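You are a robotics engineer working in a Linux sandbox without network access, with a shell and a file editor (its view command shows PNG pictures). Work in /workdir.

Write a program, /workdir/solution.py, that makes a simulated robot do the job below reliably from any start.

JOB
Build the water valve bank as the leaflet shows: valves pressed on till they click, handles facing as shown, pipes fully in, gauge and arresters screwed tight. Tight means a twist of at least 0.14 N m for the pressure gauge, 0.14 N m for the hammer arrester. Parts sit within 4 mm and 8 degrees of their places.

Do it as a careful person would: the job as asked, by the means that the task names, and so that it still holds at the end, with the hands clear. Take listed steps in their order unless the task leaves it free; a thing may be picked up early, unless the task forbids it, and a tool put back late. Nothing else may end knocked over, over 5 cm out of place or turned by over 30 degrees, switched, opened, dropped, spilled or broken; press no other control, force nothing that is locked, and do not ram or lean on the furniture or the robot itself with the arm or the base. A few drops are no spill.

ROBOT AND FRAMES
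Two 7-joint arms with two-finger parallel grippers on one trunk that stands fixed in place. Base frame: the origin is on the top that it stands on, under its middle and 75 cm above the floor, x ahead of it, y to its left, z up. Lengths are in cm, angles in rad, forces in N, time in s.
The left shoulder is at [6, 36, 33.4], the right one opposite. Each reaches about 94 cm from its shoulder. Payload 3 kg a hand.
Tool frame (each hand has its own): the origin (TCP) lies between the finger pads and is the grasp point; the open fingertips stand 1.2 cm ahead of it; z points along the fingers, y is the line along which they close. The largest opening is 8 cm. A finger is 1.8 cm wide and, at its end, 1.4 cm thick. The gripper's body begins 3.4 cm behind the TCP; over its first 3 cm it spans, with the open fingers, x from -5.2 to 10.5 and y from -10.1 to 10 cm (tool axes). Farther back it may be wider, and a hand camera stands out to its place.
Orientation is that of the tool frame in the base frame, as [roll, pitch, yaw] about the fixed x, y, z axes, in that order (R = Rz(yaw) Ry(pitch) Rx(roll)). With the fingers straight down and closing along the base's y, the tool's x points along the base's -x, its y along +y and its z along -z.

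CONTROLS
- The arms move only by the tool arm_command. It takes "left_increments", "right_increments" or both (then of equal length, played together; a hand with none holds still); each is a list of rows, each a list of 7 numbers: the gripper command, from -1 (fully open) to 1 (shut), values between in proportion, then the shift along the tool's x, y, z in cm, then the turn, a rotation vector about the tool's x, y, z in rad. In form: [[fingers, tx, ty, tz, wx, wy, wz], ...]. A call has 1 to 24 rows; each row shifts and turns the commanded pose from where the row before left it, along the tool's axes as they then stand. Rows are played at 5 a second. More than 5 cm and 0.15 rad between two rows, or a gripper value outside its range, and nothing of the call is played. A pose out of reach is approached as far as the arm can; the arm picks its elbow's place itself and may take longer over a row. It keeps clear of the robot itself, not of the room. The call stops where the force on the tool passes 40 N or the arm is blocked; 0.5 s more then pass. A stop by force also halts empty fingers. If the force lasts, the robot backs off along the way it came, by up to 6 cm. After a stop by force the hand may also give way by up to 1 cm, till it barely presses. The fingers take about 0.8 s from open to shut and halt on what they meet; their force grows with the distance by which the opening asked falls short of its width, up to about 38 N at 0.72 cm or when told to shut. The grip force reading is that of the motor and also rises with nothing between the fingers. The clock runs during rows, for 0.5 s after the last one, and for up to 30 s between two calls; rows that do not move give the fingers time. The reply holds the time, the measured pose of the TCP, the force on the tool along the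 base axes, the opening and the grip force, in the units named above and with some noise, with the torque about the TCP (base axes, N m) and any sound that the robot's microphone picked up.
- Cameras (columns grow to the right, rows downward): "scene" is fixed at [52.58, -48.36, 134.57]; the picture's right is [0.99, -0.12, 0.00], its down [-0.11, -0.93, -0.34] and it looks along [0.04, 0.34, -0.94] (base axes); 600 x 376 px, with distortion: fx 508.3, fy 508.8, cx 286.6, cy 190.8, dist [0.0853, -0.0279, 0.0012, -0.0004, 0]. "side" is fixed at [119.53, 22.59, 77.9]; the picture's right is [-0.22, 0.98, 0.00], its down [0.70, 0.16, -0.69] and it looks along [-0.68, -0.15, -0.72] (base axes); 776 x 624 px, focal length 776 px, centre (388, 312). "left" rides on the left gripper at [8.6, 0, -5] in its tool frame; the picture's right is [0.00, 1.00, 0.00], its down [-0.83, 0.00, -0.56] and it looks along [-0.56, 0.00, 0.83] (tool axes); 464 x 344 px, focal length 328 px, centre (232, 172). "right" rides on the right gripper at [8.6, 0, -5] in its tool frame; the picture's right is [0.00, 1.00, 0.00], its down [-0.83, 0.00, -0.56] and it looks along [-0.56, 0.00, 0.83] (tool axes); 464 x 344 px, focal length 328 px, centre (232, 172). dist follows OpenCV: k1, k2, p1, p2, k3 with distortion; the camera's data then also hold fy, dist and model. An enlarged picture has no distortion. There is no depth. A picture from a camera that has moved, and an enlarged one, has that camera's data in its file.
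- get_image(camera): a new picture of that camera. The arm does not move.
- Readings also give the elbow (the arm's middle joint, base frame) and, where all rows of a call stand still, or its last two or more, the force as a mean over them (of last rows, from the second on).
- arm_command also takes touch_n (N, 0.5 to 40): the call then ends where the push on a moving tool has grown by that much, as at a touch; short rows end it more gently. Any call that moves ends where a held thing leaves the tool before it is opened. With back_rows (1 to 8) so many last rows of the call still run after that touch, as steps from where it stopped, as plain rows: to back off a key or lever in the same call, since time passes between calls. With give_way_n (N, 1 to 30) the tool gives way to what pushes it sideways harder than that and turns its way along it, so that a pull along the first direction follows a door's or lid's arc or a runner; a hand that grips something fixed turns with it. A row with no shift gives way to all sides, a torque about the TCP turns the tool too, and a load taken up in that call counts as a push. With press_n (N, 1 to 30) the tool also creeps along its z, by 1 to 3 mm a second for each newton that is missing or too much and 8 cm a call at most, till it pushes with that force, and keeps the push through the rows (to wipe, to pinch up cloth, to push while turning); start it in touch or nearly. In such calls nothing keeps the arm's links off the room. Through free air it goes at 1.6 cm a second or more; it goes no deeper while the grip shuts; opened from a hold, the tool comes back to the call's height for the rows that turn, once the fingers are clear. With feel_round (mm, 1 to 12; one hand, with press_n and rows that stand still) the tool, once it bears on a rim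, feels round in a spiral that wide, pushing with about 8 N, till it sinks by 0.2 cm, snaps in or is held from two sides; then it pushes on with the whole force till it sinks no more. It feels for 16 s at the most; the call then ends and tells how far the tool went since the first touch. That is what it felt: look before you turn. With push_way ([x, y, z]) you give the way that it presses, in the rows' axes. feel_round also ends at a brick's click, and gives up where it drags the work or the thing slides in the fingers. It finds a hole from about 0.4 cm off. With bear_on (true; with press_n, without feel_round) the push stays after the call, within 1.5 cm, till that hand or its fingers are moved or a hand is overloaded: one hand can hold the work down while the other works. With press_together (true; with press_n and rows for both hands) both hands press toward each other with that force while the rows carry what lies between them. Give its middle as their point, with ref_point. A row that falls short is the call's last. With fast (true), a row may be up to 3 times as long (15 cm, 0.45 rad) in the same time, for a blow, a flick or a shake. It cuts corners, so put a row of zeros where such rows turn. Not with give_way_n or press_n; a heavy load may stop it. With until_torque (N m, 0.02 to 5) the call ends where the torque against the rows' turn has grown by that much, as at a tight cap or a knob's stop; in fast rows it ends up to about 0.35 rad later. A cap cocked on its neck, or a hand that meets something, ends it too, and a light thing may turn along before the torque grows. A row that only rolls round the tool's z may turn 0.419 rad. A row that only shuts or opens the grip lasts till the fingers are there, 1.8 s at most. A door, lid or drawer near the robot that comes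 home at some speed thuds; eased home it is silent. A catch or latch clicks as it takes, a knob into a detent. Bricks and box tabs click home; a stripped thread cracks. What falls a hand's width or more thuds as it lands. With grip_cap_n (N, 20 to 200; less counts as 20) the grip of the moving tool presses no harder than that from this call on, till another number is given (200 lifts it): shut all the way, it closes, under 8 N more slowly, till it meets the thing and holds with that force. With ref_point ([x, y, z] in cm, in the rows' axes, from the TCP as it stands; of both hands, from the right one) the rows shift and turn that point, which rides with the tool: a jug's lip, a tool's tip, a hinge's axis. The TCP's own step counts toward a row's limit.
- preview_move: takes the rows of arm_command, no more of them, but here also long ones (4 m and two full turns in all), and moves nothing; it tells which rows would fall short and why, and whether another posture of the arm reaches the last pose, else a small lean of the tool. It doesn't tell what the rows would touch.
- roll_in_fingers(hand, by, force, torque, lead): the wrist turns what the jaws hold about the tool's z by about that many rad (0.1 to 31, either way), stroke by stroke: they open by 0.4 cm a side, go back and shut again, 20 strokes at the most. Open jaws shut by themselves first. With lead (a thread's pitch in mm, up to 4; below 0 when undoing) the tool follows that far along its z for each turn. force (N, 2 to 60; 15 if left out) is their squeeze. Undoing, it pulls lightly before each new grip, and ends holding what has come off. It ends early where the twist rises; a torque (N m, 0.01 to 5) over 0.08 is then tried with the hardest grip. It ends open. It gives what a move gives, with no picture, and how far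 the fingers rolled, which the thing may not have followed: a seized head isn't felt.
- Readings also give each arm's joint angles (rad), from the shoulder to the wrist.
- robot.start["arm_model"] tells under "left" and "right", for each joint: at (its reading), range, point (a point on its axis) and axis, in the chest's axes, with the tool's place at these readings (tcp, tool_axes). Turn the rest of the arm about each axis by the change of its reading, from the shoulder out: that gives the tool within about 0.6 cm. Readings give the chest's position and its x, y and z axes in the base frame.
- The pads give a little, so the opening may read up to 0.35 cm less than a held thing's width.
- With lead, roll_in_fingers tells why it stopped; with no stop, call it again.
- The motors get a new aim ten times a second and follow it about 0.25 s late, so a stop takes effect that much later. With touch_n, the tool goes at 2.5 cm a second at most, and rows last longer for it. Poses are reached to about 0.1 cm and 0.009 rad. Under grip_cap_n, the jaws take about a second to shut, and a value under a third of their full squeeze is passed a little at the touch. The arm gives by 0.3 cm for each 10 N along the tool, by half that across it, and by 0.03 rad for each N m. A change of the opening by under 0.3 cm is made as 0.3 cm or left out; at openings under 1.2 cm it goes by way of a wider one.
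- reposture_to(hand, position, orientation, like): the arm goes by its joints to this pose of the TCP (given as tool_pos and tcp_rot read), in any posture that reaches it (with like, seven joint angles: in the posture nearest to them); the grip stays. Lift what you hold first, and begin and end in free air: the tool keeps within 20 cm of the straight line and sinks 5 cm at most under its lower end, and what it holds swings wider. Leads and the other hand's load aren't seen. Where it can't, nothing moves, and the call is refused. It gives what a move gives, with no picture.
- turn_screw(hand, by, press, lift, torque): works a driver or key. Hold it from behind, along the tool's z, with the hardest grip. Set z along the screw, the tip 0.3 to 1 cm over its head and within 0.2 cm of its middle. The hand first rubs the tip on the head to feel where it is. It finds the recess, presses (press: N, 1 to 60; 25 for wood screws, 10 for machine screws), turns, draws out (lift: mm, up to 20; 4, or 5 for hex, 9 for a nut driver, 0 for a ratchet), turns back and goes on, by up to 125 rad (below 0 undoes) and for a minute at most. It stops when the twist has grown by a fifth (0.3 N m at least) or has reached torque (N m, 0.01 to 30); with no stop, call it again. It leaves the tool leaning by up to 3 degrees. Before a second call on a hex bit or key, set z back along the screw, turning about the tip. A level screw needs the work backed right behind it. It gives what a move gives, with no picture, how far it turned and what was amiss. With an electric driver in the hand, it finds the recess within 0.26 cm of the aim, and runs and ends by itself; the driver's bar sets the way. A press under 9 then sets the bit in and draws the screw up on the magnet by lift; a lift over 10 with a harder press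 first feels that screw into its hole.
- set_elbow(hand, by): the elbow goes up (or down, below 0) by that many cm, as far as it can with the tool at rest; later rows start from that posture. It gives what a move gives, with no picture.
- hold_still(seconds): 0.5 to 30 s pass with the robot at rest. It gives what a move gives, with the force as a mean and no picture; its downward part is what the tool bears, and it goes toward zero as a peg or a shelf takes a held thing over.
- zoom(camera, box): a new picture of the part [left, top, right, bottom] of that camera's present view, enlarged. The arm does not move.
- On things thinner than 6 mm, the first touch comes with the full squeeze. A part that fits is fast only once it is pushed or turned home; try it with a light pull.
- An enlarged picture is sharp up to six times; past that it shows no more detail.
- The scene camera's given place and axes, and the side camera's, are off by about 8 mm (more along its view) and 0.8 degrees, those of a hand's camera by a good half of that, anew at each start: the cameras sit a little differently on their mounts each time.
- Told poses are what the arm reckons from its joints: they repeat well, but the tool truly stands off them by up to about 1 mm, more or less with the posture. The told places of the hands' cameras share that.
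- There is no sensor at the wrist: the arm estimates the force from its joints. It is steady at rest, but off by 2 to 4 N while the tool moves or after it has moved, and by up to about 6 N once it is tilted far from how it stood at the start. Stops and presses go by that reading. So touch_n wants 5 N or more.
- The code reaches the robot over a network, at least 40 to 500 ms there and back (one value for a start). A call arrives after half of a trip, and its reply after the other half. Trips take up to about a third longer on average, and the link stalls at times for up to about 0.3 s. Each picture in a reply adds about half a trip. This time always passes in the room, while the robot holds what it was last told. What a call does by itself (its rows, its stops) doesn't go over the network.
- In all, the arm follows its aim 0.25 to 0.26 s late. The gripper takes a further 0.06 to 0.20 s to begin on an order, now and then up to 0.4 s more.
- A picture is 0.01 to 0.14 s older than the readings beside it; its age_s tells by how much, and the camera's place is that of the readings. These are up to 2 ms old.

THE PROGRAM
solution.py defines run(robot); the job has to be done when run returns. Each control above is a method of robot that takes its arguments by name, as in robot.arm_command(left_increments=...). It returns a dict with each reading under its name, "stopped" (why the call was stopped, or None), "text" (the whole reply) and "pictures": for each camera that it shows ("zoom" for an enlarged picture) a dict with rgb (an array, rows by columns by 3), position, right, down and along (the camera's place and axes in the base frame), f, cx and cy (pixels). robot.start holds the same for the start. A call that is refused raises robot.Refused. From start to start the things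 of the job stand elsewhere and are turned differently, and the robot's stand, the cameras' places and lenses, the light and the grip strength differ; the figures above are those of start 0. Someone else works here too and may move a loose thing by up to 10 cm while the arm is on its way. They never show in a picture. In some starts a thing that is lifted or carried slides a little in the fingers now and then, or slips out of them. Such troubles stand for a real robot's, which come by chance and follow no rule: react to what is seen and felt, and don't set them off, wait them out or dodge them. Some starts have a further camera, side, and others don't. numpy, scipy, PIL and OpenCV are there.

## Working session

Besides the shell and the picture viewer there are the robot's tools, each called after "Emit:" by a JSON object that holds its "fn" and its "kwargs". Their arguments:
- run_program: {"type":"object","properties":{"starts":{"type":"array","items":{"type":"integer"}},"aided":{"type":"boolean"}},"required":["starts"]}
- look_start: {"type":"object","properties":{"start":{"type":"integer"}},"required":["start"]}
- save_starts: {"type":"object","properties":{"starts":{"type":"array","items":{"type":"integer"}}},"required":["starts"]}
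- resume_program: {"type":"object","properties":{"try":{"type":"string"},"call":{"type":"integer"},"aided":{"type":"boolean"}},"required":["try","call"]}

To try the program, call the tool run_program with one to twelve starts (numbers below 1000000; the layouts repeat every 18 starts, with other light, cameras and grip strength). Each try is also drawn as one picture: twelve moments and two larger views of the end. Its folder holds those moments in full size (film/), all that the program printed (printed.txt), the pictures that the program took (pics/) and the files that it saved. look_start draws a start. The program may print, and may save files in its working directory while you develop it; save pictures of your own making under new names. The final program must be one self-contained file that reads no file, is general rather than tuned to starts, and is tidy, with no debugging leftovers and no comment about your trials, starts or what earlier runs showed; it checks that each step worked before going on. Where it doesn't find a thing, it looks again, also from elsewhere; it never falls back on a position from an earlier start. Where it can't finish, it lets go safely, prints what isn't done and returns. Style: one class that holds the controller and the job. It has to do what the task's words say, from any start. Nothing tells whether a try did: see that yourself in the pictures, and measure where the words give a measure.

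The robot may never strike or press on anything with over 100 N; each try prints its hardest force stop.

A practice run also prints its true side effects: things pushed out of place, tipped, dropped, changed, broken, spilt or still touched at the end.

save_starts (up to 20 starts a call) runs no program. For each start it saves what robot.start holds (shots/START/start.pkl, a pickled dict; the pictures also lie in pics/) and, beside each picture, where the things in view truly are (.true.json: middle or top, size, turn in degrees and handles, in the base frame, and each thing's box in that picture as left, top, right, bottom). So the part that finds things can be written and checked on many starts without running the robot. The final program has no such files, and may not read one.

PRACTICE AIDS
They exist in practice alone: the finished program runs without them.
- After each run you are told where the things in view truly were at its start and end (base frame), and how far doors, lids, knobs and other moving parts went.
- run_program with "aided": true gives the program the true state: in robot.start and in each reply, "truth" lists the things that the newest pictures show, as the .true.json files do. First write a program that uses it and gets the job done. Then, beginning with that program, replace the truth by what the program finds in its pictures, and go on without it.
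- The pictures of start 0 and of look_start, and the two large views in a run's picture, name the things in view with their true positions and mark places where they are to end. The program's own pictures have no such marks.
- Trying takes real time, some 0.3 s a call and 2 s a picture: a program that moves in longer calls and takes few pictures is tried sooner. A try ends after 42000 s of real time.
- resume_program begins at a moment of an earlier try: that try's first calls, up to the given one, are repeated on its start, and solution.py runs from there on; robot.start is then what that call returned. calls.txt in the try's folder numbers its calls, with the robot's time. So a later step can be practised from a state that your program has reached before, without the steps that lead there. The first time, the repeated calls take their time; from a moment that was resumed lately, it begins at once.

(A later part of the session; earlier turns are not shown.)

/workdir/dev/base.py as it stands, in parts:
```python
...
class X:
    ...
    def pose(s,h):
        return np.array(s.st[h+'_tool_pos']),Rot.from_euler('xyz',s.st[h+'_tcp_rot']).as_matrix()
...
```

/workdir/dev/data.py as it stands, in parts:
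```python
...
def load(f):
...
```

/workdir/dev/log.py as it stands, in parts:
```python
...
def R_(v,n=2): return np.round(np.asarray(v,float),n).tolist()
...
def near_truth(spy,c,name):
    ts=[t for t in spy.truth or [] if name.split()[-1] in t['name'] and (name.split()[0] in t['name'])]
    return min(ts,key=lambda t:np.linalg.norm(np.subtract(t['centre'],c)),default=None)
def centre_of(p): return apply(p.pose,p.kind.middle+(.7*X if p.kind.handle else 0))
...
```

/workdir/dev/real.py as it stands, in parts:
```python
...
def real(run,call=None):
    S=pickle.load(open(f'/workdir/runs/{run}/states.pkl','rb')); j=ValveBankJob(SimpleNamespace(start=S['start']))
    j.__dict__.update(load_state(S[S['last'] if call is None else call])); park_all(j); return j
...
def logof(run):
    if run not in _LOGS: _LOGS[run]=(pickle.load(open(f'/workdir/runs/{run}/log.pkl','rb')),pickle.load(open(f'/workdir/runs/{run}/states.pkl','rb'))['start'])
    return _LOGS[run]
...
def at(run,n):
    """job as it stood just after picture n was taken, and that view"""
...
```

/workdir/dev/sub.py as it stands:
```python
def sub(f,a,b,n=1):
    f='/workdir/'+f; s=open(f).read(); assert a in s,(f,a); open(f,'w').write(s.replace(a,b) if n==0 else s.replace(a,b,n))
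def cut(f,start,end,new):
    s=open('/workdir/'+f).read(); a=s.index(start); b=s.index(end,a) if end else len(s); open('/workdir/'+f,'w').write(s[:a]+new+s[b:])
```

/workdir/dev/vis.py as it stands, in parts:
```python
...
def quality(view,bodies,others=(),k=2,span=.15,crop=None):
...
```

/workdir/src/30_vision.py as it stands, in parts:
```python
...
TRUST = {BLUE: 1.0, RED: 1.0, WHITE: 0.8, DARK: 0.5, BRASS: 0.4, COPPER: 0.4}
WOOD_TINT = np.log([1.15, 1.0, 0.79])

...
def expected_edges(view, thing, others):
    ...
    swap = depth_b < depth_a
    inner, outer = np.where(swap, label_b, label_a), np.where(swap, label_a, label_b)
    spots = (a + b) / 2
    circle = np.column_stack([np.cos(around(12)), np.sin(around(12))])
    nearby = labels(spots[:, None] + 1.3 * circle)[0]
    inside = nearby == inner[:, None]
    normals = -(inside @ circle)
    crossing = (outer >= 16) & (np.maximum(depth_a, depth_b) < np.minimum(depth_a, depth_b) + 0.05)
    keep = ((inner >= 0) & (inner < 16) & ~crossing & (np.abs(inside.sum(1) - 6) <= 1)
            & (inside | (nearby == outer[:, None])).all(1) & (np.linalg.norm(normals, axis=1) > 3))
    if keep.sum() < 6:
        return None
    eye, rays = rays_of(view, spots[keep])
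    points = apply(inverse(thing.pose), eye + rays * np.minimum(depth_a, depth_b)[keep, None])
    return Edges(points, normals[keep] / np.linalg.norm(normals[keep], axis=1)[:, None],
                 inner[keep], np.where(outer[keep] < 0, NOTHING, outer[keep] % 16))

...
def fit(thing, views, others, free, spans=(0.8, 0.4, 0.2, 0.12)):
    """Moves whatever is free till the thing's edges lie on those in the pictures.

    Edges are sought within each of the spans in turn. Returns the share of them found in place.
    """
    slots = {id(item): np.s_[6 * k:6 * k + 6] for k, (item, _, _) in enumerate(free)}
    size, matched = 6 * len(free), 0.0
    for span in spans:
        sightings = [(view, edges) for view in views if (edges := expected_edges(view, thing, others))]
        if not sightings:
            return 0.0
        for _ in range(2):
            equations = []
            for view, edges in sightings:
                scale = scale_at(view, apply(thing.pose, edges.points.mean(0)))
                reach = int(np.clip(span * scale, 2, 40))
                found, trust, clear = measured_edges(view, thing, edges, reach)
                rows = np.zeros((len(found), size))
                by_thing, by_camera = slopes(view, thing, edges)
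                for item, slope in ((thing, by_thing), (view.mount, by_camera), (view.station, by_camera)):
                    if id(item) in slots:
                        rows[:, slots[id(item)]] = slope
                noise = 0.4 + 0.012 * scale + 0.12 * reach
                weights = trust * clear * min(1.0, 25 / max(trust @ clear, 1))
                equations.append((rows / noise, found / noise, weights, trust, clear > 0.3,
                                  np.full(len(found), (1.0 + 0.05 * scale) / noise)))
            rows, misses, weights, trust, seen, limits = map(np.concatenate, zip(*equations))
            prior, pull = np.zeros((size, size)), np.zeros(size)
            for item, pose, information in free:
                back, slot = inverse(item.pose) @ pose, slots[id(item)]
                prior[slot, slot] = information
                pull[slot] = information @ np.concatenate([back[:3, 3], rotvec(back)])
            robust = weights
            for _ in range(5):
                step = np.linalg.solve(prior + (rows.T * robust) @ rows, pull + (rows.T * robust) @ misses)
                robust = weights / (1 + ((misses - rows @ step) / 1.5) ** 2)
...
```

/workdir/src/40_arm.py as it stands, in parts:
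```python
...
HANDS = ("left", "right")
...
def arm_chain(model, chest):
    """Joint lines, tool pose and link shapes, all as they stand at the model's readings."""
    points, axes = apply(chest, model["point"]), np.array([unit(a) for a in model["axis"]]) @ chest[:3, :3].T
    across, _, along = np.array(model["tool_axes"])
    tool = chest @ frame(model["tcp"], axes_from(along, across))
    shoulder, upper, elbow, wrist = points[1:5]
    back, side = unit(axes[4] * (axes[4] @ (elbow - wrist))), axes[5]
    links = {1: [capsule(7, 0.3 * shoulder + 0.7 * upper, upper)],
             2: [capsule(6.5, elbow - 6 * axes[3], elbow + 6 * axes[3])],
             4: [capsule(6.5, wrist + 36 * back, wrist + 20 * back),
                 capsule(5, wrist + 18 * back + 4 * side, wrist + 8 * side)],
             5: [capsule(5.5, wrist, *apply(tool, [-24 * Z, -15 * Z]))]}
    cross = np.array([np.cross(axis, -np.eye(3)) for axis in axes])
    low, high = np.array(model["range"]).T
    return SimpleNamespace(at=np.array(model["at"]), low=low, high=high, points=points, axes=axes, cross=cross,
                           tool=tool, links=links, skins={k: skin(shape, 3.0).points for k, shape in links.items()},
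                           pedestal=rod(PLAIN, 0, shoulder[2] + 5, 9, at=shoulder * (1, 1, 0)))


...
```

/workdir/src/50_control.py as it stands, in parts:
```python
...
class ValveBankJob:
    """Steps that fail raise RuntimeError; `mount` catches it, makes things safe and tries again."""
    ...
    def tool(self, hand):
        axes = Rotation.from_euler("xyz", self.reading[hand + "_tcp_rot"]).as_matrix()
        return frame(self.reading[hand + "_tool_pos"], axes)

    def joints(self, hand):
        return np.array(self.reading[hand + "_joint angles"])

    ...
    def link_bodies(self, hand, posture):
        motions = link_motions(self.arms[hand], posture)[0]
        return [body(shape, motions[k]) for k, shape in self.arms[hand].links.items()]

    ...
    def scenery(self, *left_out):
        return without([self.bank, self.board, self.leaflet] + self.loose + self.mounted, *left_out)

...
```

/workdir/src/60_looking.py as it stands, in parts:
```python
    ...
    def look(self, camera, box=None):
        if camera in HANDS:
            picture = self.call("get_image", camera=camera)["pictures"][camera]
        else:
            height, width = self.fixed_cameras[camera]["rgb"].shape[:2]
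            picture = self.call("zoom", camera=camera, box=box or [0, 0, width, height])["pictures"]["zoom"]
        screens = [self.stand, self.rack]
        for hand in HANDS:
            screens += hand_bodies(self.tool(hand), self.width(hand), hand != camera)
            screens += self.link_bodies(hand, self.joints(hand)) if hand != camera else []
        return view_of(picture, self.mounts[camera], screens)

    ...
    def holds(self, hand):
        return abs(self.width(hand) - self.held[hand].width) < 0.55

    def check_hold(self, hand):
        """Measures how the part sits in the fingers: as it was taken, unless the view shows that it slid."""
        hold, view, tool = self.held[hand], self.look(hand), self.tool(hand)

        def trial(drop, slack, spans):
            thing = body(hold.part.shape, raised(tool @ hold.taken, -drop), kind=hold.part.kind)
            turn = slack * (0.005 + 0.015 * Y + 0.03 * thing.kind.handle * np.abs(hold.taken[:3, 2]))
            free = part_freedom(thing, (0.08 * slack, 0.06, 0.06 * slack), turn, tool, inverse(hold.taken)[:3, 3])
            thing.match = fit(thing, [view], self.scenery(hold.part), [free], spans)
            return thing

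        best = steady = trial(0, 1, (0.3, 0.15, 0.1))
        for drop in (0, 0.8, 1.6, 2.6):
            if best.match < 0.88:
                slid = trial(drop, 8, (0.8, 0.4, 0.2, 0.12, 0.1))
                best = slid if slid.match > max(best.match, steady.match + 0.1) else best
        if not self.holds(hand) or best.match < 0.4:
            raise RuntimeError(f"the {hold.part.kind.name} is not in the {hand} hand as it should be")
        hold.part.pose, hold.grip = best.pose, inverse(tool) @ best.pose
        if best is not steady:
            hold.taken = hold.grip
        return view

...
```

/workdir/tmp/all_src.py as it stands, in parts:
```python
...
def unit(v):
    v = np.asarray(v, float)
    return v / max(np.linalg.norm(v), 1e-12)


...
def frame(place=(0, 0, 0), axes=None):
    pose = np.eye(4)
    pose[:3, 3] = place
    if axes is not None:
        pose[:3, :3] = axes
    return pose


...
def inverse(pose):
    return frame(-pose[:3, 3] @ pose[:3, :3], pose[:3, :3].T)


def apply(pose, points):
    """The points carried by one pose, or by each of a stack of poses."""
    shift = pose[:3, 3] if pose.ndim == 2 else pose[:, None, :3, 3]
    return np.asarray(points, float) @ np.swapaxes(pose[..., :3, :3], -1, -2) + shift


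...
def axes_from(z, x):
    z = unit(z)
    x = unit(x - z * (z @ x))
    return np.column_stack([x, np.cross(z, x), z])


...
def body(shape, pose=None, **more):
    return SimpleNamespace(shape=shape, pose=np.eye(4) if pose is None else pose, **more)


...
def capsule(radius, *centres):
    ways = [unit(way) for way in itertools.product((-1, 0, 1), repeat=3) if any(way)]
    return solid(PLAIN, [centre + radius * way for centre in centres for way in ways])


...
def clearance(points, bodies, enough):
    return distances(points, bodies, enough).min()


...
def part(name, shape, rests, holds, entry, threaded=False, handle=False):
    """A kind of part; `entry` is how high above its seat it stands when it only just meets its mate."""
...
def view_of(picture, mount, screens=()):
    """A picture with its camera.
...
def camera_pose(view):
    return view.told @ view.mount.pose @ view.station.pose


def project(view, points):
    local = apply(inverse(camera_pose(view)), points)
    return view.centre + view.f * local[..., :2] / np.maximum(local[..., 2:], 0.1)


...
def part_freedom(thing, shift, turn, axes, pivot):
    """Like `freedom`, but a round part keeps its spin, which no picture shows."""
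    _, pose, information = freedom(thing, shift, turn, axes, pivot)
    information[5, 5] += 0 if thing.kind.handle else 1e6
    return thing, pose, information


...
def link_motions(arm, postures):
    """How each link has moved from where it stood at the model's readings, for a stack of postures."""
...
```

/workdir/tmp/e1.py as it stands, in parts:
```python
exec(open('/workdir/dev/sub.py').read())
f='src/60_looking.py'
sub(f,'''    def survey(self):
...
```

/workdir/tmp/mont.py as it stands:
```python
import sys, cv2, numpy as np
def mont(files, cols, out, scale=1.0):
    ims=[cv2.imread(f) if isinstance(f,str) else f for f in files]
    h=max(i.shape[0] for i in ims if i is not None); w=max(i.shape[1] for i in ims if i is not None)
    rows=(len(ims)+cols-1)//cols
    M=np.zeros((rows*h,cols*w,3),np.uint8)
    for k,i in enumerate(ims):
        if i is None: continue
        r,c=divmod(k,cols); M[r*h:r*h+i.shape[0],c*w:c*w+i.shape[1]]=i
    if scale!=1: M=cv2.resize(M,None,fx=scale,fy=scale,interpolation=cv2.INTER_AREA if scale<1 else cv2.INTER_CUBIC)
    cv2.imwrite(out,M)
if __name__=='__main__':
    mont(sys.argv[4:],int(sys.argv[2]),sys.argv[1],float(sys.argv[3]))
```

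View /workdir/tmp/v.png

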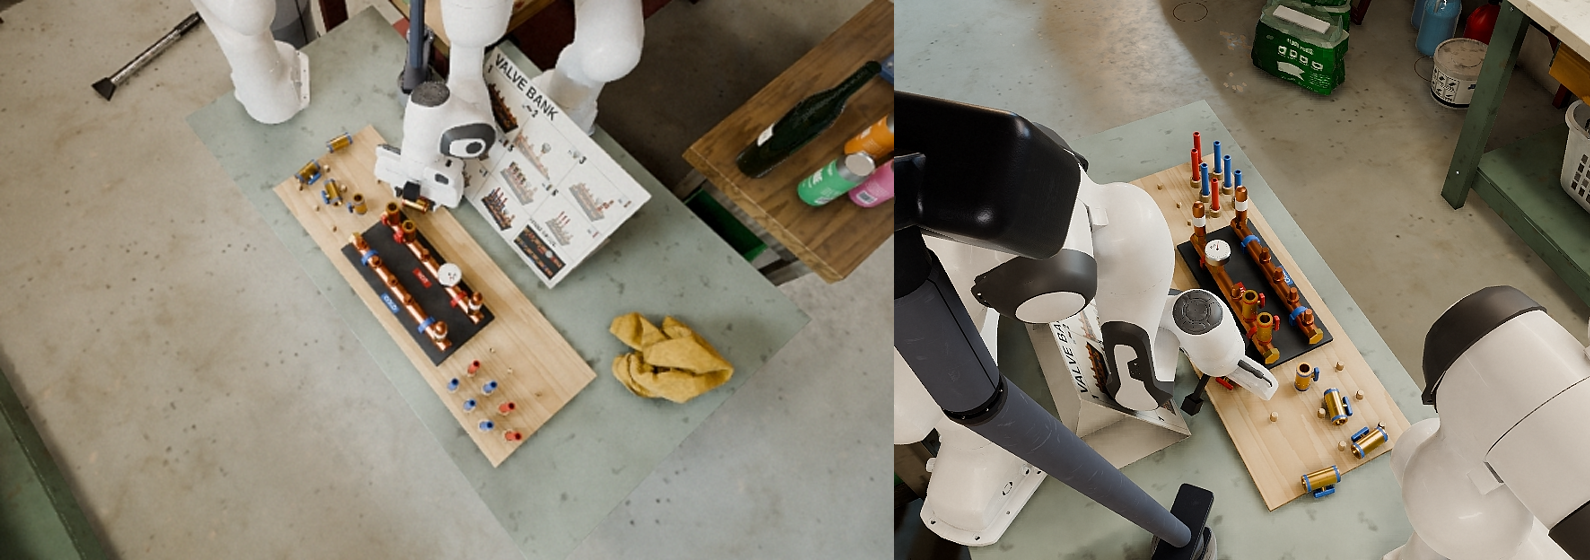

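```bash
cd /workdir && cat > tmp/q5.py <<'EOF'
exec(open('/workdir/dev/real.py').read()); import json
j,v=at('021_start186',288); st=pickle.load(open('runs/022_start186/st.pkl','rb')); j.reading.update(st)
hand='left'; arm=j.arms[hand]; m=link_motions(arm,j.joints(hand))[0]
for k,p in arm.skins.items(): print(k,clearance(apply(m[k],p),[j.leaflet],15))
print(clearance(apply(j.tool(hand),PALM_POINTS),[j.leaflet],15), arm.points)
ims=[]
for c,n in (('scene',328),('side',329)):
    d=json.load(open(f'runs/022_start186/pics/{n}_{c}.json')); d['rgb']=cv2.imread(f'runs/022_start186/pics/{n}_{c}.png')[:,:,::-1]
    view=view_of(d,j.mounts[c]); k=560/view.size[1]*1.6
    im=cv2.resize(d['rgb'][:,:,::-1].copy(),None,fx=k,fy=k,interpolation=cv2.INTER_CUBIC)
    for b in j.link_bodies(hand,j.joints(hand))+[j.leaflet]:
        for pc in b.shape:
            cv2.polylines(im,[cv2.convexHull((project(view,apply(b.pose,pc.corners))*k).astype(np.int32))],True,(0,200,0) if b is not j.leaflet else (255,0,0),1,cv2.LINE_AA)
    ims.append(im[:600,480:1100] if c=='scene' else im[180:780,50:670])
cv2.imwrite('tmp/v.png',np.hstack(ims))
EOF
python3 tmp/q5.py
```

```text
1 15.0
2 15.0
4 10.009837004260223
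5 4.73494903406882
2.205182749470801 [[ 5.986 35.992 33.4  ]
 [ 5.986 35.992 33.4  ]
 [-2.715 36.589 63.78 ]
 [ 5.076 35.092 66.04 ]
 [39.798 29.346 48.6  ]
 [39.798 29.346 48.6  ]
 [48.469 27.989 37.88 ]]
```

View /workdir/tmp/v.png

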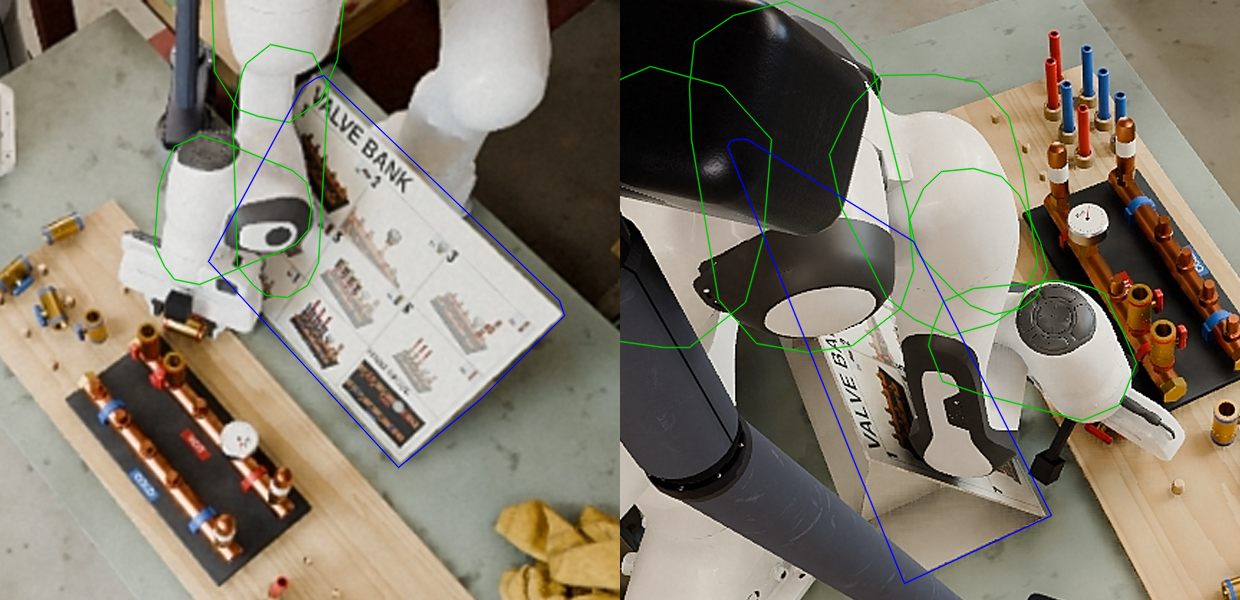

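```bash
cd /workdir && cat > tmp/q6.py <<'EOF'
exec(open('/workdir/dev/real.py').read()); import json
j,v=at('021_start186',288); st=pickle.load(open('runs/022_start186/st.pkl','rb')); j.reading.update(st)
hand='left'; arm=j.arms[hand]; m=link_motions(arm,j.joints(hand))[0]
print(arm.at, arm.axes)
ims=[]
for c,n in (('scene',328),('side',329)):
    d=json.load(open(f'runs/022_start186/pics/{n}_{c}.json')); d['rgb']=cv2.imread(f'runs/022_start186/pics/{n}_{c}.png')[:,:,::-1]
    view=view_of(d,j.mounts[c]); k=560/view.size[1]*1.6; print(camera_pose(view)[:3,3])
    im=cv2.resize(d['rgb'][:,:,::-1].copy(),None,fx=k,fy=k,interpolation=cv2.INTER_CUBIC)
    for q in range(7):
        p=apply(m[q],arm.points[q]); a=m[q][:3,:3]@arm.axes[q]; P=(project(view,np.array([p-10*a,p,p+10*a]))*k).astype(int)
        cv2.line(im,tuple(P[0]),tuple(P[1]),(255,0,0),2); cv2.line(im,tuple(P[1]),tuple(P[2]),(0,0,255),2); cv2.putText(im,str(q),tuple(P[2]),0,.7,(0,160,0),2)
    ims.append(im[:600,480:1100] if c=='scene' else im[180:780,50:670])
cv2.imwrite('tmp/v.png',np.hstack(ims))
EOF
python3 tmp/q6.py
```

```text
[ 0.069 -0.28   0.116  2.52   0.04   0.902  0.155] [[ 0.     0.    -1.   ]
 [ 0.068  0.998  0.   ]
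 [ 0.275 -0.019 -0.961]
 [ 0.179  0.983  0.032]
 [-0.774  0.121  0.622]
 [ 0.154  0.988  0.   ]
 [ 0.002 -0.001  1.   ]]
[ 82.662  10.091 103.347]
[-28.611 -18.448 114.456]
```

View /workdir/tmp/v.png

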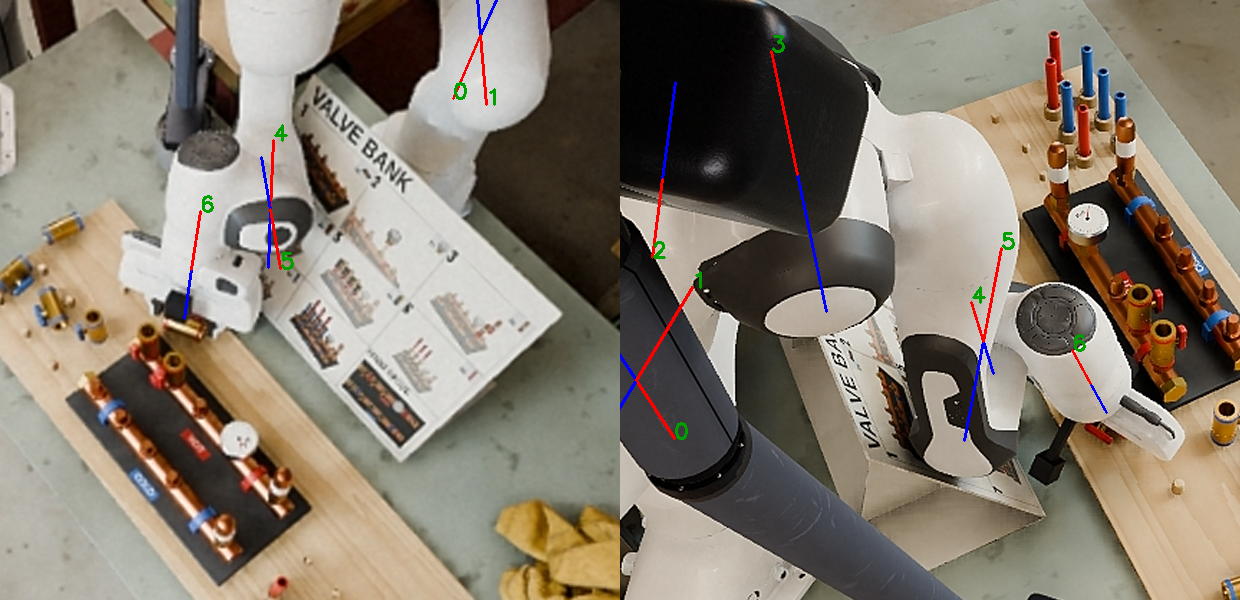

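```bash
cd /workdir && cat > tmp/e2.py <<'EOF'
exec(open('/workdir/dev/sub.py').read())
cut('src/40_arm.py','    back, side = unit(','    cross = np.array','''    back, side = unit(axes[4] * (axes[4] @ (elbow - wrist))), -axes[5]
    links = {1: [capsule(6.5, shoulder - 7 * axes[1], shoulder + 7 * axes[1]), capsule(6.5, 0.3 * shoulder + 0.7 * upper, upper)],
             2: [capsule(6.5, elbow - 6 * axes[3], elbow + 6 * axes[3])],
             4: [capsule(6.5, wrist + 36 * back, wrist + 21 * back),
                 capsule(5, wrist + 21 * back, wrist + 18 * back + 6 * side, wrist + 8.5 * side, wrist + 4 * side)],
             5: [capsule(5.5, wrist, *apply(tool, [-25 * Z, -15 * Z]))]}
''')
EOF
python3 tmp/e2.py; cat > tmp/q7.py <<'EOF'
exec(open('/workdir/dev/real.py').read()); import json
def show(j,d,c,H=420):
    view=view_of(d,body([],gain=1)); k=H/view.size[1]
    im=cv2.resize(np.asarray(d['rgb'])[:,:,::-1].copy(),None,fx=k,fy=k,interpolation=cv2.INTER_CUBIC)
    for hand in HANDS:
      for b in j.link_bodies(hand,j.joints(hand)):
        for pc in b.shape:
            if apply(inverse(camera_pose(view))@b.pose,pc.corners)[:,2].min()>5: cv2.polylines(im,[cv2.convexHull((project(view,apply(b.pose,pc.corners))*k).astype(np.int32))],True,(0,200,0),1,cv2.LINE_AA)
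    return im
j,v=at('021_start186',288); st=pickle.load(open('runs/022_start186/st.pkl','rb')); j.reading.update(st)
hand='left'; arm=j.arms[hand]; m=link_motions(arm,j.joints(hand))[0]
print([clearance(apply(m[k],p),[j.leaflet],15) for k,p in arm.skins.items()], j.arms['right'].axes)
d=json.load(open(f'runs/022_start186/pics/329_side.json')); d['rgb']=cv2.imread(f'runs/022_start186/pics/329_side.png')[:,:,::-1]
ims=[show(j,d,'side')]
for n in (0,4,7):
    st=pickle.load(open(f'shots/{n}/start.pkl','rb')); j=ValveBankJob(SimpleNamespace(start=st)); c='side' if n==0 else 'scene'; ims.append(show(j,st['pictures'][c],c))
W=max(ims[0].shape[1]+ims[1].shape[1],ims[2].shape[1]+ims[3].shape[1])
pad=lambda a: np.pad(a,((0,0),(0,W-a.shape[1]),(0,0)))
cv2.imwrite('tmp/v.png',np.vstack([pad(np.hstack(ims[:2])),pad(np.hstack(ims[2:]))]))
EOF
python3 tmp/q7.py
```

```text
[np.float64(4.585709994000471), np.float64(15.0), np.float64(-0.05759721033359988), np.float64(4.73494903406882)] [[ 0.     0.     1.   ]
 [-0.301  0.954  0.   ]
 [ 0.174  0.055  0.983]
 [-0.39   0.92   0.018]
 [ 0.786  0.343 -0.515]
 [-0.4    0.916  0.   ]
 [ 0.     0.    -1.   ]]
```

View /workdir/tmp/v.png

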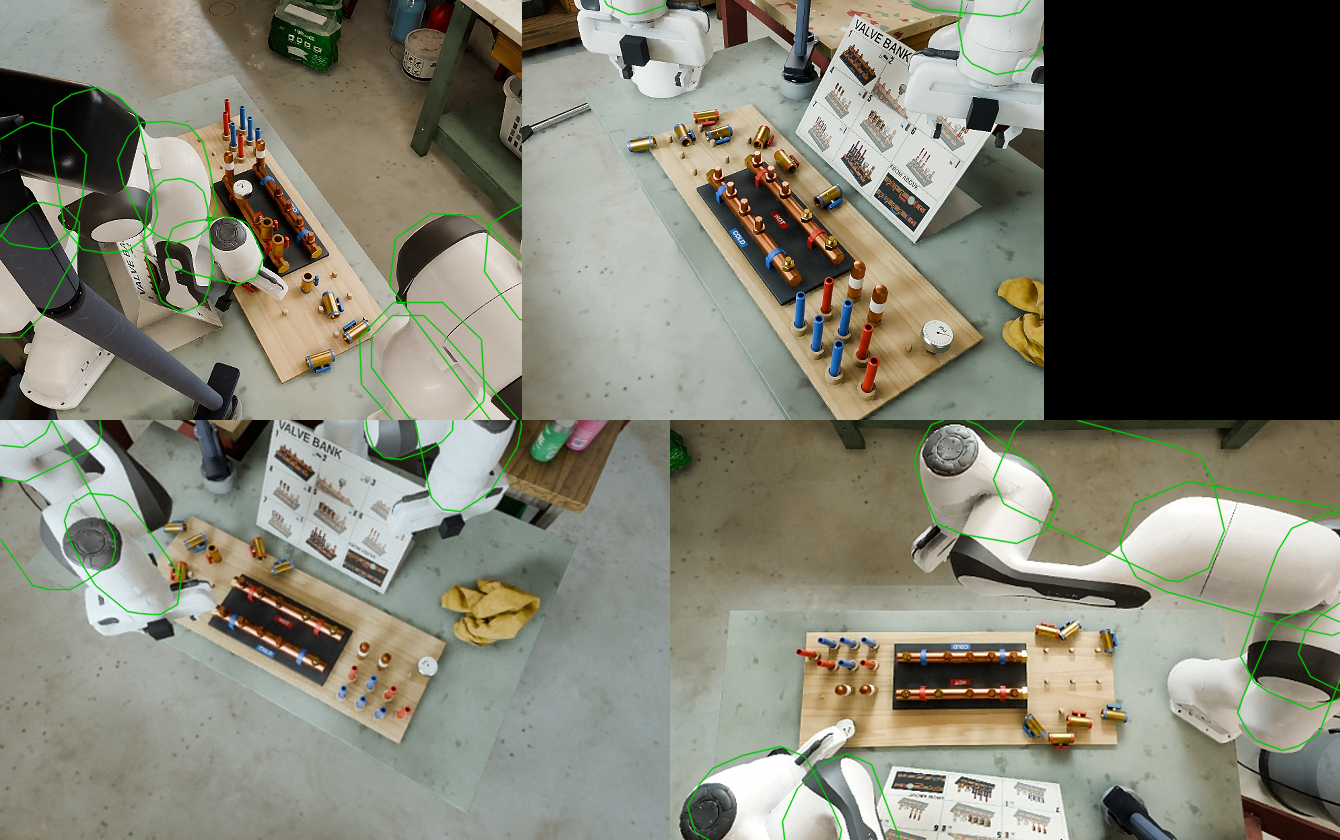

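```bash
cd /workdir && cat > tmp/e3.py <<'EOF'
exec(open('/workdir/dev/sub.py').read())
f='src/40_arm.py'
sub(f,"    back, side = unit(axes[4] * (axes[4] @ (elbow - wrist))), -axes[5]\n","    back = unit(axes[4] * (axes[4] @ (elbow - wrist)))\n    side = axes[5] * np.sign(axes[0, 2])  # the arms are mirror images, and their forearms bulge inward\n")
sub(f,"wrist + 18 * back + 6 * side, wrist + 8.5 * side,","wrist + 17 * back + 7.5 * side, wrist + 8.5 * side,")
f='src/30_vision.py'
sub(f,'''    Edges are sought within each of the spans in turn. Returns the share of them found in place.
''','''    Edges are sought within each of the spans in turn. A last unknown takes up how much too fat or
    thin the light makes the thing look. Returns the share of the edges found in place.
''')
sub(f,"size, matched = 6 * len(free), 0.0","size, matched = 6 * len(free) + 1, 0.0")
sub(f,'''                rows = np.zeros((len(found), size))
''','''                rows = np.zeros((len(found), size))
                rows[:, -1] = SWELL * scale + 0.3
''')
sub(f,"prior, pull = np.zeros((size, size)), np.zeros(size)","prior, pull = np.eye(size), np.zeros(size)")
sub(f,"WOOD_TINT =","SWELL = 0.04\nWOOD_TINT =")
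EOF
python3 tmp/e3.py; cat > tmp/q8.py <<'EOF'
exec(open('/workdir/dev/real.py').read())
# replay of check_hold along the logged holds, carrying the new estimates on
exec(sys.argv[2] if len(sys.argv)>2 else '')
rows=[]
for run in sys.argv[1].split(','):
    L,_=logof(run); taken={}; prev=None
    for e in L:
        if not e['tag'].endswith('check_hold'):
            continue
        j,v=at(run,e['n']); h=e['cam']; hold=j.held[h]; key=(h,hold.part.kind.name,hold.width,hold.lay.tobytes())
        if key in taken: hold.taken=taken[key]
        j.look=lambda c,v=v: v; n0=len(FITS); t0=time.time()
        try: j.check_hold(h); ok=1
        except RuntimeError: ok=0
        del j.look; slid=hold.taken is hold.grip; taken[key]=hold.taken
        t=near_truth(SimpleNamespace(truth=e['truth']),centre_of(hold.part),hold.part.kind.name)
        if t is None or not ok: print(run[9:],e['n'],'lost' if not ok else 'no truth',R_(FITS[n0:])); continue
        d=(centre_of(hold.part)-t['centre'])@j.tool(h)[:3,:3]; tilt=math.degrees(math.acos(np.clip(hold.part.pose[2,2],-1,1))); dt=min(abs(tilt-t['tilt']),abs(180-tilt-t['tilt']))
        if np.abs(d).max()>3: continue
        rows.append((hold.part.kind.name.split()[-1]+str(int(hold.width)*hold.part.kind.handle),*d,dt,max(FITS[n0:]),time.time()-t0))
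        if (np.abs(d).max()>.4 or dt>3.5 or slid) and (prev!=key or slid): prev=key; print(run[9:],e['n'],rows[-1][0],'SLID'*slid,R_(FITS[n0:]),'d',R_(d),'dt',round(dt))
for k in sorted({r[0] for r in rows}):
    a=np.array([r[1:] for r in rows if r[0]==k]); print(k,len(a),'mean',R_(a.mean(0)),'sd',R_(a.std(0)[:4]),'min m',R_(a[:,4].min()))
EOF
cat > tmp/e4.py <<'EOF'
exec(open('/workdir/dev/sub.py').read())
cut('src/60_looking.py','        def trial(drop, slack, spans):','        if not self.holds(hand) or best','''        pads = tool[:3, ::2]
        downward = frame(axes=np.roll(axes_from(tool[:3, 1], -pads @ pads[2] + 0.01 * tool[:3, 2]), -1, axis=1))

        def trial(drop, shift, slack, spans):
            thing = body(hold.part.shape, frame(drop * downward[:3, 2]) @ tool @ hold.taken, kind=hold.part.kind)
            turn = slack * (0.006 + 0.01 * Y + 0.03 * thing.kind.handle * np.abs(thing.pose[:3, 2] @ downward[:3, :3]))
            free = part_freedom(thing, shift, turn, downward, inverse(hold.taken)[:3, 3])
            thing.match = fit(thing, [view], self.scenery(hold.part), [free], spans)
            return thing

        best = steady = trial(0, (0.1, 0.1, 0.1), 1, (0.3, 0.15, 0.1))
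        for drop in (0, 0.8, 1.6, 2.4):
            if best.match < 0.95:
                slid = trial(drop, (0.2, 0.1, 0.8), 1.5, (0.8, 0.4, 0.2, 0.12, 0.1))
                best = slid if slid.match > max(best.match, steady.match + 0.05) else best
''')
sub('src/60_looking.py','self.tool(hand)\n\n        pads','self.tool(hand)\n        pads')
EOF
python3 tmp/e4.py; (timeout 570 python3 tmp/q8.py 021_start100,021_start186 > tmp/o0.txt 2>&1 &  timeout 570 python3 tmp/q8.py 021_start189,021_start0 > tmp/o1.txt 2>&1; wait); cat tmp/o0.txt tmp/o1.txt
```

```text
100 268 valve4 SLID [0.83, 0.84, 0.89, 0.06, 0.07] d [-0.15, 0.07, -0.1] dt 1
100 281 valve2 SLID [0.84, 0.97] d [-0.03, 0.01, -0.02] dt 1
100 317 valve4 SLID [0.66, 0.75, 0.74, 0.09, 0.11] d [0.12, 0.01, -0.34] dt 1
100 425 lost [0.1, 0.11, 0.03, 0.02, 0.03]
100 565 valve4 SLID [0.81, 0.88, 0.89, 0.08, 0.11] d [0.1, 0.05, -0.05] dt 1
100 624 valve2 SLID [0.54, 0.94, 0.15, 0.08, 0.09] d [-0.1, 0.02, -0.04] dt 1
100 702 pipe0 SLID [0.86, 0.92, 0.89, 0.88, 0.51] d [0.13, 0.13, -0.42] dt 2
100 712 pipe0 SLID [0.86, 0.87, 0.94, 0.53, 0.51] d [0.2, 0.19, -0.69] dt 3
100 718 pipe0 SLID [0.88, 0.92, 0.92, 0.93, 0.56] d [0.08, 0.14, -0.49] dt 4
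100 757 pipe0 SLID [0.91, 0.99] d [-0.07, 0.14, -0.17] dt 1
100 762 pipe0 SLID [0.88, 0.93, 0.98] d [-0.25, 0.17, 0.57] dt 0
100 766 pipe0 SLID [0.71, 0.8, 0.82, 0.54, 0.58] d [-0.24, 0.06, -0.26] dt 1
100 789 pipe0 SLID [0.75, 0.87, 0.81, 0.79, 0.23] d [-0.02, 0.12, -0.35] dt 0
100 791 pipe0 SLID [0.71, 0.83, 0.82, 0.77, 0.41] d [0.44, 0.15, -1.6] dt 4
100 813 pipe0 SLID [0.83, 0.91, 0.82, 0.58, 0.52] d [-0.09, -0.1, 0.27] dt 0
100 876 pipe0 SLID [0.76, 0.82, 0.85, 0.81, 0.46] d [-0.17, -0.04, -1.37] dt 0
100 906 pipe0 SLID [0.88, 0.87, 0.9, 0.96] d [-0.37, -0.04, -1.05] dt 0
100 929 pipe0 SLID [0.83, 0.81, 0.82, 0.95, 0.5] d [-0.3, -0.03, 0.16] dt 1
100 931 pipe0 SLID [0.79, 0.85, 0.85, 0.54, 0.55] d [-0.17, -0.05, -0.04] dt 1
100 935 pipe0 SLID [0.85, 0.99] d [-0.26, -0.08, -2.59] dt 1
186 232 valve4 SLID [0.79, 0.87, 0.86, 0.09, 0.09] d [0.08, -0.13, -0.14] dt 2
186 353 valve4 SLID [0.73, 0.79, 0.75, 0.09, 0.11] d [0.09, -0.14, -0.02] dt 1
186 369 valve2 SLID [0.86, 0.91, 0.9, 0.15, 0.17] d [0.04, 0.09, 0.02] dt 0
186 422 valve4 SLID [0.81, 0.96] d [0.05, 0.05, -0.05] dt 1
186 491 valve4 SLID [0.58, 0.64, 0.62, 0.13, 0.09] d [0.17, -0.04, -0.37] dt 1
186 498 valve2 SLID [0.58, 0.93, 0.11, 0.12, 0.08] d [-0.11, 0.02, -0.04] dt 1
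arrester0 10 mean [0.0, -0.15, 0.02, 0.23, 0.8, 0.41] sd [0.05, 0.04, 0.03, 0.13] min m 0.7
gauge0 10 mean [-0.12, -0.05, -0.11, 0.27, 0.96, 0.22] sd [0.04, 0.05, 0.03, 0.26] min m 0.93
pipe0 44 mean [-0.03, 0.04, -0.28, 1.41, 0.88, 0.35] sd [0.17, 0.1, 0.6, 1.34] min m 0.69
valve2 80 mean [0.02, 0.06, -0.02, 0.55, 0.95, 0.22] sd [0.06, 0.07, 0.04, 0.34] min m 0.89
valve4 37 mean [0.06, -0.01, -0.13, 1.0, 0.79, 0.29] sd [0.09, 0.08, 0.13, 0.5] min m 0.59
valve6 2 mean [0.03, -0.12, -0.15, 0.42, 0.79, 0.45] sd [0.03, 0.06, 0.04, 0.34] min m 0.63
189 358 valve4 SLID [0.85, 0.91, 0.93, 0.11, 0.06] d [0.2, 0.12, -0.2] dt 0
189 459 valve4 SLID [0.65, 0.66, 0.72, 0.17, 0.09] d [0.13, 0.13, -0.11] dt 1
189 512 valve2 SLID [0.58, 0.91, 0.12, 0.08, 0.14] d [0.09, -0.16, -0.14] dt 0
189 648 pipe0 SLID [0.81, 0.9, 0.82, 0.86, 0.88] d [0.26, 0.15, -0.74] dt 2
189 672 pipe0 SLID [0.93, 0.97, 1.0] d [0.04, 0.1, 0.18] dt 1
189 708 pipe0 SLID [0.78, 0.8, 0.86, 0.8, 0.48] d [-0.14, 0.21, 0.49] dt 0
189 725 pipe0 SLID [0.8, 0.9, 0.88, 0.88, 0.88] d [0.35, 0.12, -0.87] dt 2
189 736 pipe0 SLID [0.89, 0.98] d [0.3, 0.12, -0.63] dt 1
189 746 pipe0 SLID [0.72, 0.79, 0.85, 0.67, 0.63] d [0.15, 0.18, -0.01] dt 2
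189 759 pipe0 SLID [0.82, 0.9, 0.61, 0.62, 0.61] d [-0.12, 0.23, 0.12] dt 1
189 1059 pipe0 SLID [0.76, 0.78, 0.84, 0.78, 0.63] d [-0.02, 0.09, 0.98] dt 1
0 83 gauge0 SLID [0.78, 0.89, 0.21, 0.5, 0.22] d [0.43, -0.18, -0.31] dt 1
0 148 arrester0 SLID [0.84, 0.88, 0.9, 0.88, 0.14] d [0.23, -0.1, 0.01] dt 0
0 231 valve4 SLID [0.67, 0.73, 0.22, 0.07, 0.16] d [0.2, -0.06, -0.41] dt 0
0 306 valve4 SLID [0.8, 0.85, 0.85, 0.09, 0.11] d [0.24, -0.1, -0.1] dt 1
0 350 valve4 SLID [0.61, 0.77, 0.78, 0.07, 0.08] d [0.14, -0.21, -0.07] dt 0
0 361 valve2 SLID [0.87, 0.95, 0.95] d [0.13, 0.03, -0.06] dt 0
0 396 valve4 SLID [0.76, 0.79, 0.83, 0.07, 0.15] d [0.16, -0.11, -0.11] dt 2
0 440 valve4 SLID [0.78, 0.83, 0.83, 0.08, 0.05] d [0.06, -0.2, -0.39] dt 0
0 446 valve4 SLID [0.43, 0.54, 0.24, 0.09, 0.09] d [-0.18, -0.24, -0.42] dt 0
0 576 pipe0 SLID [0.8, 0.86, 0.82, 0.63, 0.65] d [0.04, -0.15, -1.95] dt 0
0 605 pipe0 SLID [0.75, 0.76, 0.81, 0.79, 0.58] d [0.14, -0.16, -0.65] dt 0
arrester0 10 mean [0.12, 0.0, -0.0, 0.43, 0.83, 0.39] sd [0.15, 0.12, 0.03, 0.17] min m 0.77
gauge0 10 mean [0.13, 0.02, -0.18, 0.39, 0.91, 0.35] sd [0.19, 0.17, 0.09, 0.24] min m 0.75
pipe0 86 mean [0.05, 0.01, -0.11, 0.88, 0.89, 0.39] sd [0.15, 0.16, 0.38, 0.82] min m 0.78
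valve2 87 mean [-0.01, -0.0, -0.09, 0.55, 0.96, 0.16] sd [0.11, 0.08, 0.07, 0.37] min m 0.82
valve4 41 mean [0.12, -0.01, -0.24, 0.68, 0.79, 0.28] sd [0.1, 0.13, 0.11, 0.4] min m 0.54
valve6 3 mean [0.1, -0.01, -0.14, 0.16, 0.95, 0.18] sd [0.11, 0.11, 0.04, 0.13] min m 0.92
```

```bash
cd /workdir && sed -n '/^def quality/,$p' dev/vis.py >> dev/real.py && cat > tmp/q9.py <<'EOF'
exec(open('/workdir/dev/real.py').read())
ims=[]
for run,n in eval(sys.argv[1]):
    run='021_start%d'%run; j,v=at(run,n); hold=j.held['left']; tool=j.tool('left')
    t=near_truth(SimpleNamespace(truth=j.e['truth']),centre_of(hold.part),hold.part.kind.name)
    th=body(hold.part.shape,frame(np.array(t['centre'])-5*Z),kind=hold.part.kind)
    m=fit(th,[v],j.scenery(),[part_freedom(th,(.1,.1,.1),.01,None,(0,0,8))],(.3,.15,.1)); print(n,m,th.pose[:3,3]+5*Z-t['centre'])
    im=quality(v,[th],j.scenery(),2,.1); im=im[0] if isinstance(im,tuple) else im
    ims.append(im[170:688,350:580])
cv2.imwrite('tmp/v.png',np.hstack(ims))
EOF
tail -4 dev/real.py; python3 tmp/q9.py "[(100,762),(100,791),(100,876),(100,906),(0,576),(189,708)]"
```

```text
        v.fix=[body(MANIFOLD.shape,e['bank']),body(BOARD,e.get('board',e['bank'])),body(LEAFLET,e['leaflet'])]; V.append(v)
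    return V
def bgr(v): return np.clip(v.rgb,0,255).astype(np.uint8)[:,:,::-1].copy()
NAMED={k.name:k for k in KINDS}
762 0.9647058823529412 [ 0.116 -0.154 -0.01 ]
791 0.7 [ 0.067 -0.081  0.022]
876 0.8591549295774648 [ 0.019 -0.002  0.099]
906 0.95 [-0.062 -0.031  0.024]
576 0.8032786885245902 [-0.152  0.18   0.049]
708 0.9 [ 0.142 -0.151  0.037]
```

View /workdir/tmp/v.png

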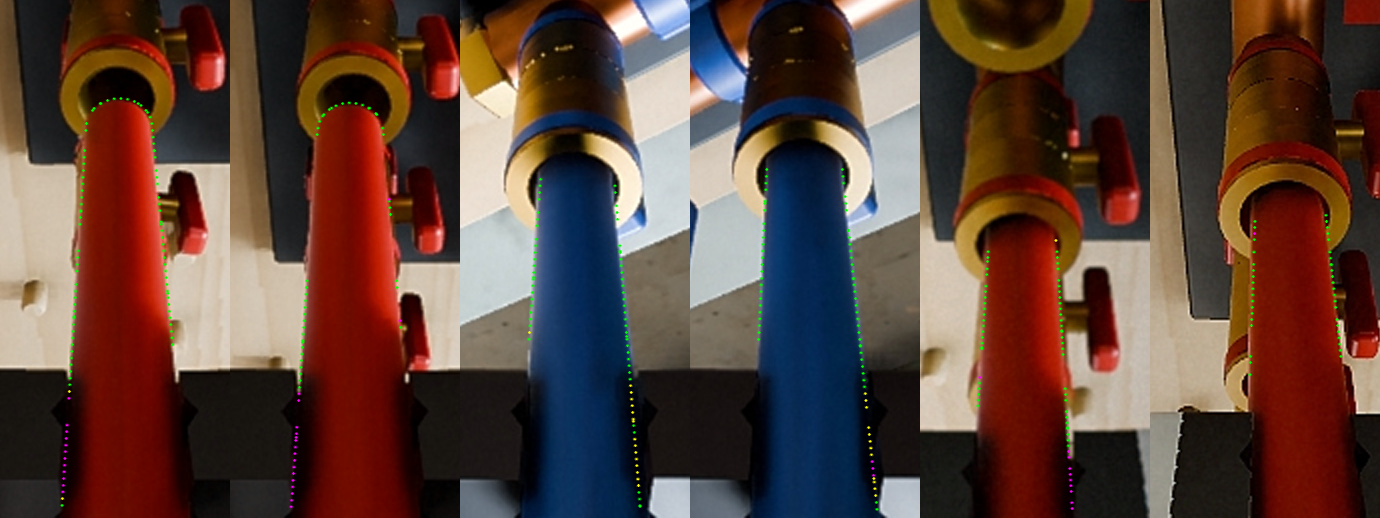

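```bash
cd /workdir && cat > tmp/e5.py <<'EOF'
exec(open('/workdir/dev/sub.py').read())
sub('src/30_vision.py',"keep = ((inner >= 0) & (inner < 16) & ~crossing & (np.abs","keep = ((inner >= 0) & (inner < 16) & ~crossing & (outer % 16 != PLAIN) & (np.abs")
sub('src/60_looking.py',"(0.2, 0.1, 0.8), 1.5,","(0.13, 0.1, 2.5), 1.2,")
sub('src/60_looking.py',"best.match < 0.95:","best.match < 0.96:")
sub('tmp/q8.py',"if (np.abs(d).max()>.4 or dt>3.5 or slid) and (prev!=key or slid)","if (np.abs(d).max()>.4 or dt>3.5 or slid and not hold.part.kind.handle) and (prev!=key or slid)")
EOF
python3 tmp/e5.py; (timeout 570 python3 tmp/q8.py 021_start100,021_start186 > tmp/o0.txt 2>&1 &  timeout 570 python3 tmp/q8.py 021_start189,021_start0 > tmp/o1.txt 2>&1; wait); cat tmp/o0.txt tmp/o1.txt
```

```text
100 425 lost [0.14, 0.14, 0.05, 0.06, 0.03]
100 737 pipe0 SLID [0.82, 0.89, 0.85, 0.85, 0.85] d [-0.02, 0.12, -1.78] dt 1
100 789 pipe0 SLID [0.84, 0.85, 0.8, 0.9, 0.49] d [-0.17, 0.12, 0.1] dt 0
100 791 pipe0 SLID [0.77, 0.76, 0.87, 0.41, 0.46] d [0.12, 0.17, -0.76] dt 2
100 795 pipe0 SLID [0.88, 0.85, 0.8, 0.82, 0.94] d [0.16, 0.08, -0.4] dt 2
186 501 valve2  [0.73, 0.75, 0.75, 0.13, 0.12] d [-0.15, 0.24, -0.02] dt 4
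arrester0 10 mean [-0.0, -0.15, 0.02, 0.25, 0.81, 0.41] sd [0.05, 0.04, 0.04, 0.13] min m 0.7
gauge0 10 mean [-0.12, -0.05, -0.09, 0.32, 0.96, 0.31] sd [0.04, 0.05, 0.03, 0.24] min m 0.93
pipe0 43 mean [-0.04, 0.05, -0.04, 0.76, 0.96, 0.2] sd [0.12, 0.1, 0.31, 0.63] min m 0.87
valve2 80 mean [0.01, 0.07, -0.01, 0.8, 0.94, 0.2] sd [0.08, 0.08, 0.04, 0.83] min m 0.73
valve4 37 mean [0.06, -0.01, -0.19, 0.92, 0.81, 0.29] sd [0.08, 0.07, 0.11, 0.47] min m 0.6
valve6 2 mean [0.02, -0.11, -0.14, 0.45, 0.78, 0.47] sd [0.02, 0.05, 0.05, 0.37] min m 0.62
189 78 gauge0 SLID [0.86, 0.93, 0.92, 0.18, 0.16] d [0.01, 0.19, -0.16] dt 0
189 648 pipe0 SLID [0.81, 0.81, 0.88, 0.88, 0.88] d [-0.01, 0.16, -0.08] dt 0
189 725 pipe0 SLID [0.8, 0.87, 0.86, 0.86, 0.87] d [0.23, 0.13, -0.69] dt 2
189 746 pipe0 SLID [0.7, 0.87, 0.64, 0.64, 0.63] d [0.24, 0.17, 0.0] dt 4
189 761 pipe0 SLID [0.84, 0.95, 0.64, 0.63, 0.63] d [-0.18, 0.19, 0.08] dt 2
189 1059 pipe0 SLID [0.77, 0.79, 0.85, 0.76, 0.63] d [-0.01, 0.09, 1.22] dt 1
0 78 gauge0 SLID [0.88, 0.98] d [0.21, -0.2, -0.23] dt 0
0 446 valve4  [0.5, 0.55, 0.15, 0.1, 0.08] d [0.01, -0.31, -0.53] dt 0
0 605 pipe0 SLID [0.74, 0.81, 0.8, 0.58, 0.59] d [0.16, -0.16, -1.31] dt 0
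arrester0 10 mean [0.11, 0.0, 0.01, 0.47, 0.83, 0.37] sd [0.14, 0.12, 0.04, 0.17] min m 0.77
gauge0 10 mean [0.14, 0.01, -0.18, 0.45, 0.87, 0.33] sd [0.12, 0.16, 0.07, 0.6] min m 0.65
pipe0 86 mean [0.03, 0.01, -0.02, 0.84, 0.89, 0.38] sd [0.11, 0.16, 0.28, 0.86] min m 0.77
valve2 87 mean [-0.01, 0.0, -0.08, 0.54, 0.96, 0.18] sd [0.11, 0.08, 0.08, 0.38] min m 0.67
valve4 41 mean [0.12, -0.01, -0.25, 0.79, 0.82, 0.26] sd [0.09, 0.14, 0.11, 0.37] min m 0.55
valve6 3 mean [0.1, -0.01, -0.14, 0.16, 0.96, 0.35] sd [0.11, 0.11, 0.03, 0.13] min m 0.94
```

```bash
cd /workdir && python3 tmp/q9.py "[(100,789),(100,791),(0,605),(189,725),(189,648),(189,1059)]"
```

```text
789 0.9264705882352942 [ 0.002 -0.185  0.053]
791 0.82 [ 0.068 -0.082  0.026]
605 0.6949152542372882 [-0.117  0.146  0.028]
725 0.8888888888888888 [0.131 0.023 0.102]
648 0.8726114649681529 [0.166 0.031 0.089]
1059 0.8058252427184466 [ 0.082  0.055 -0.018]
```

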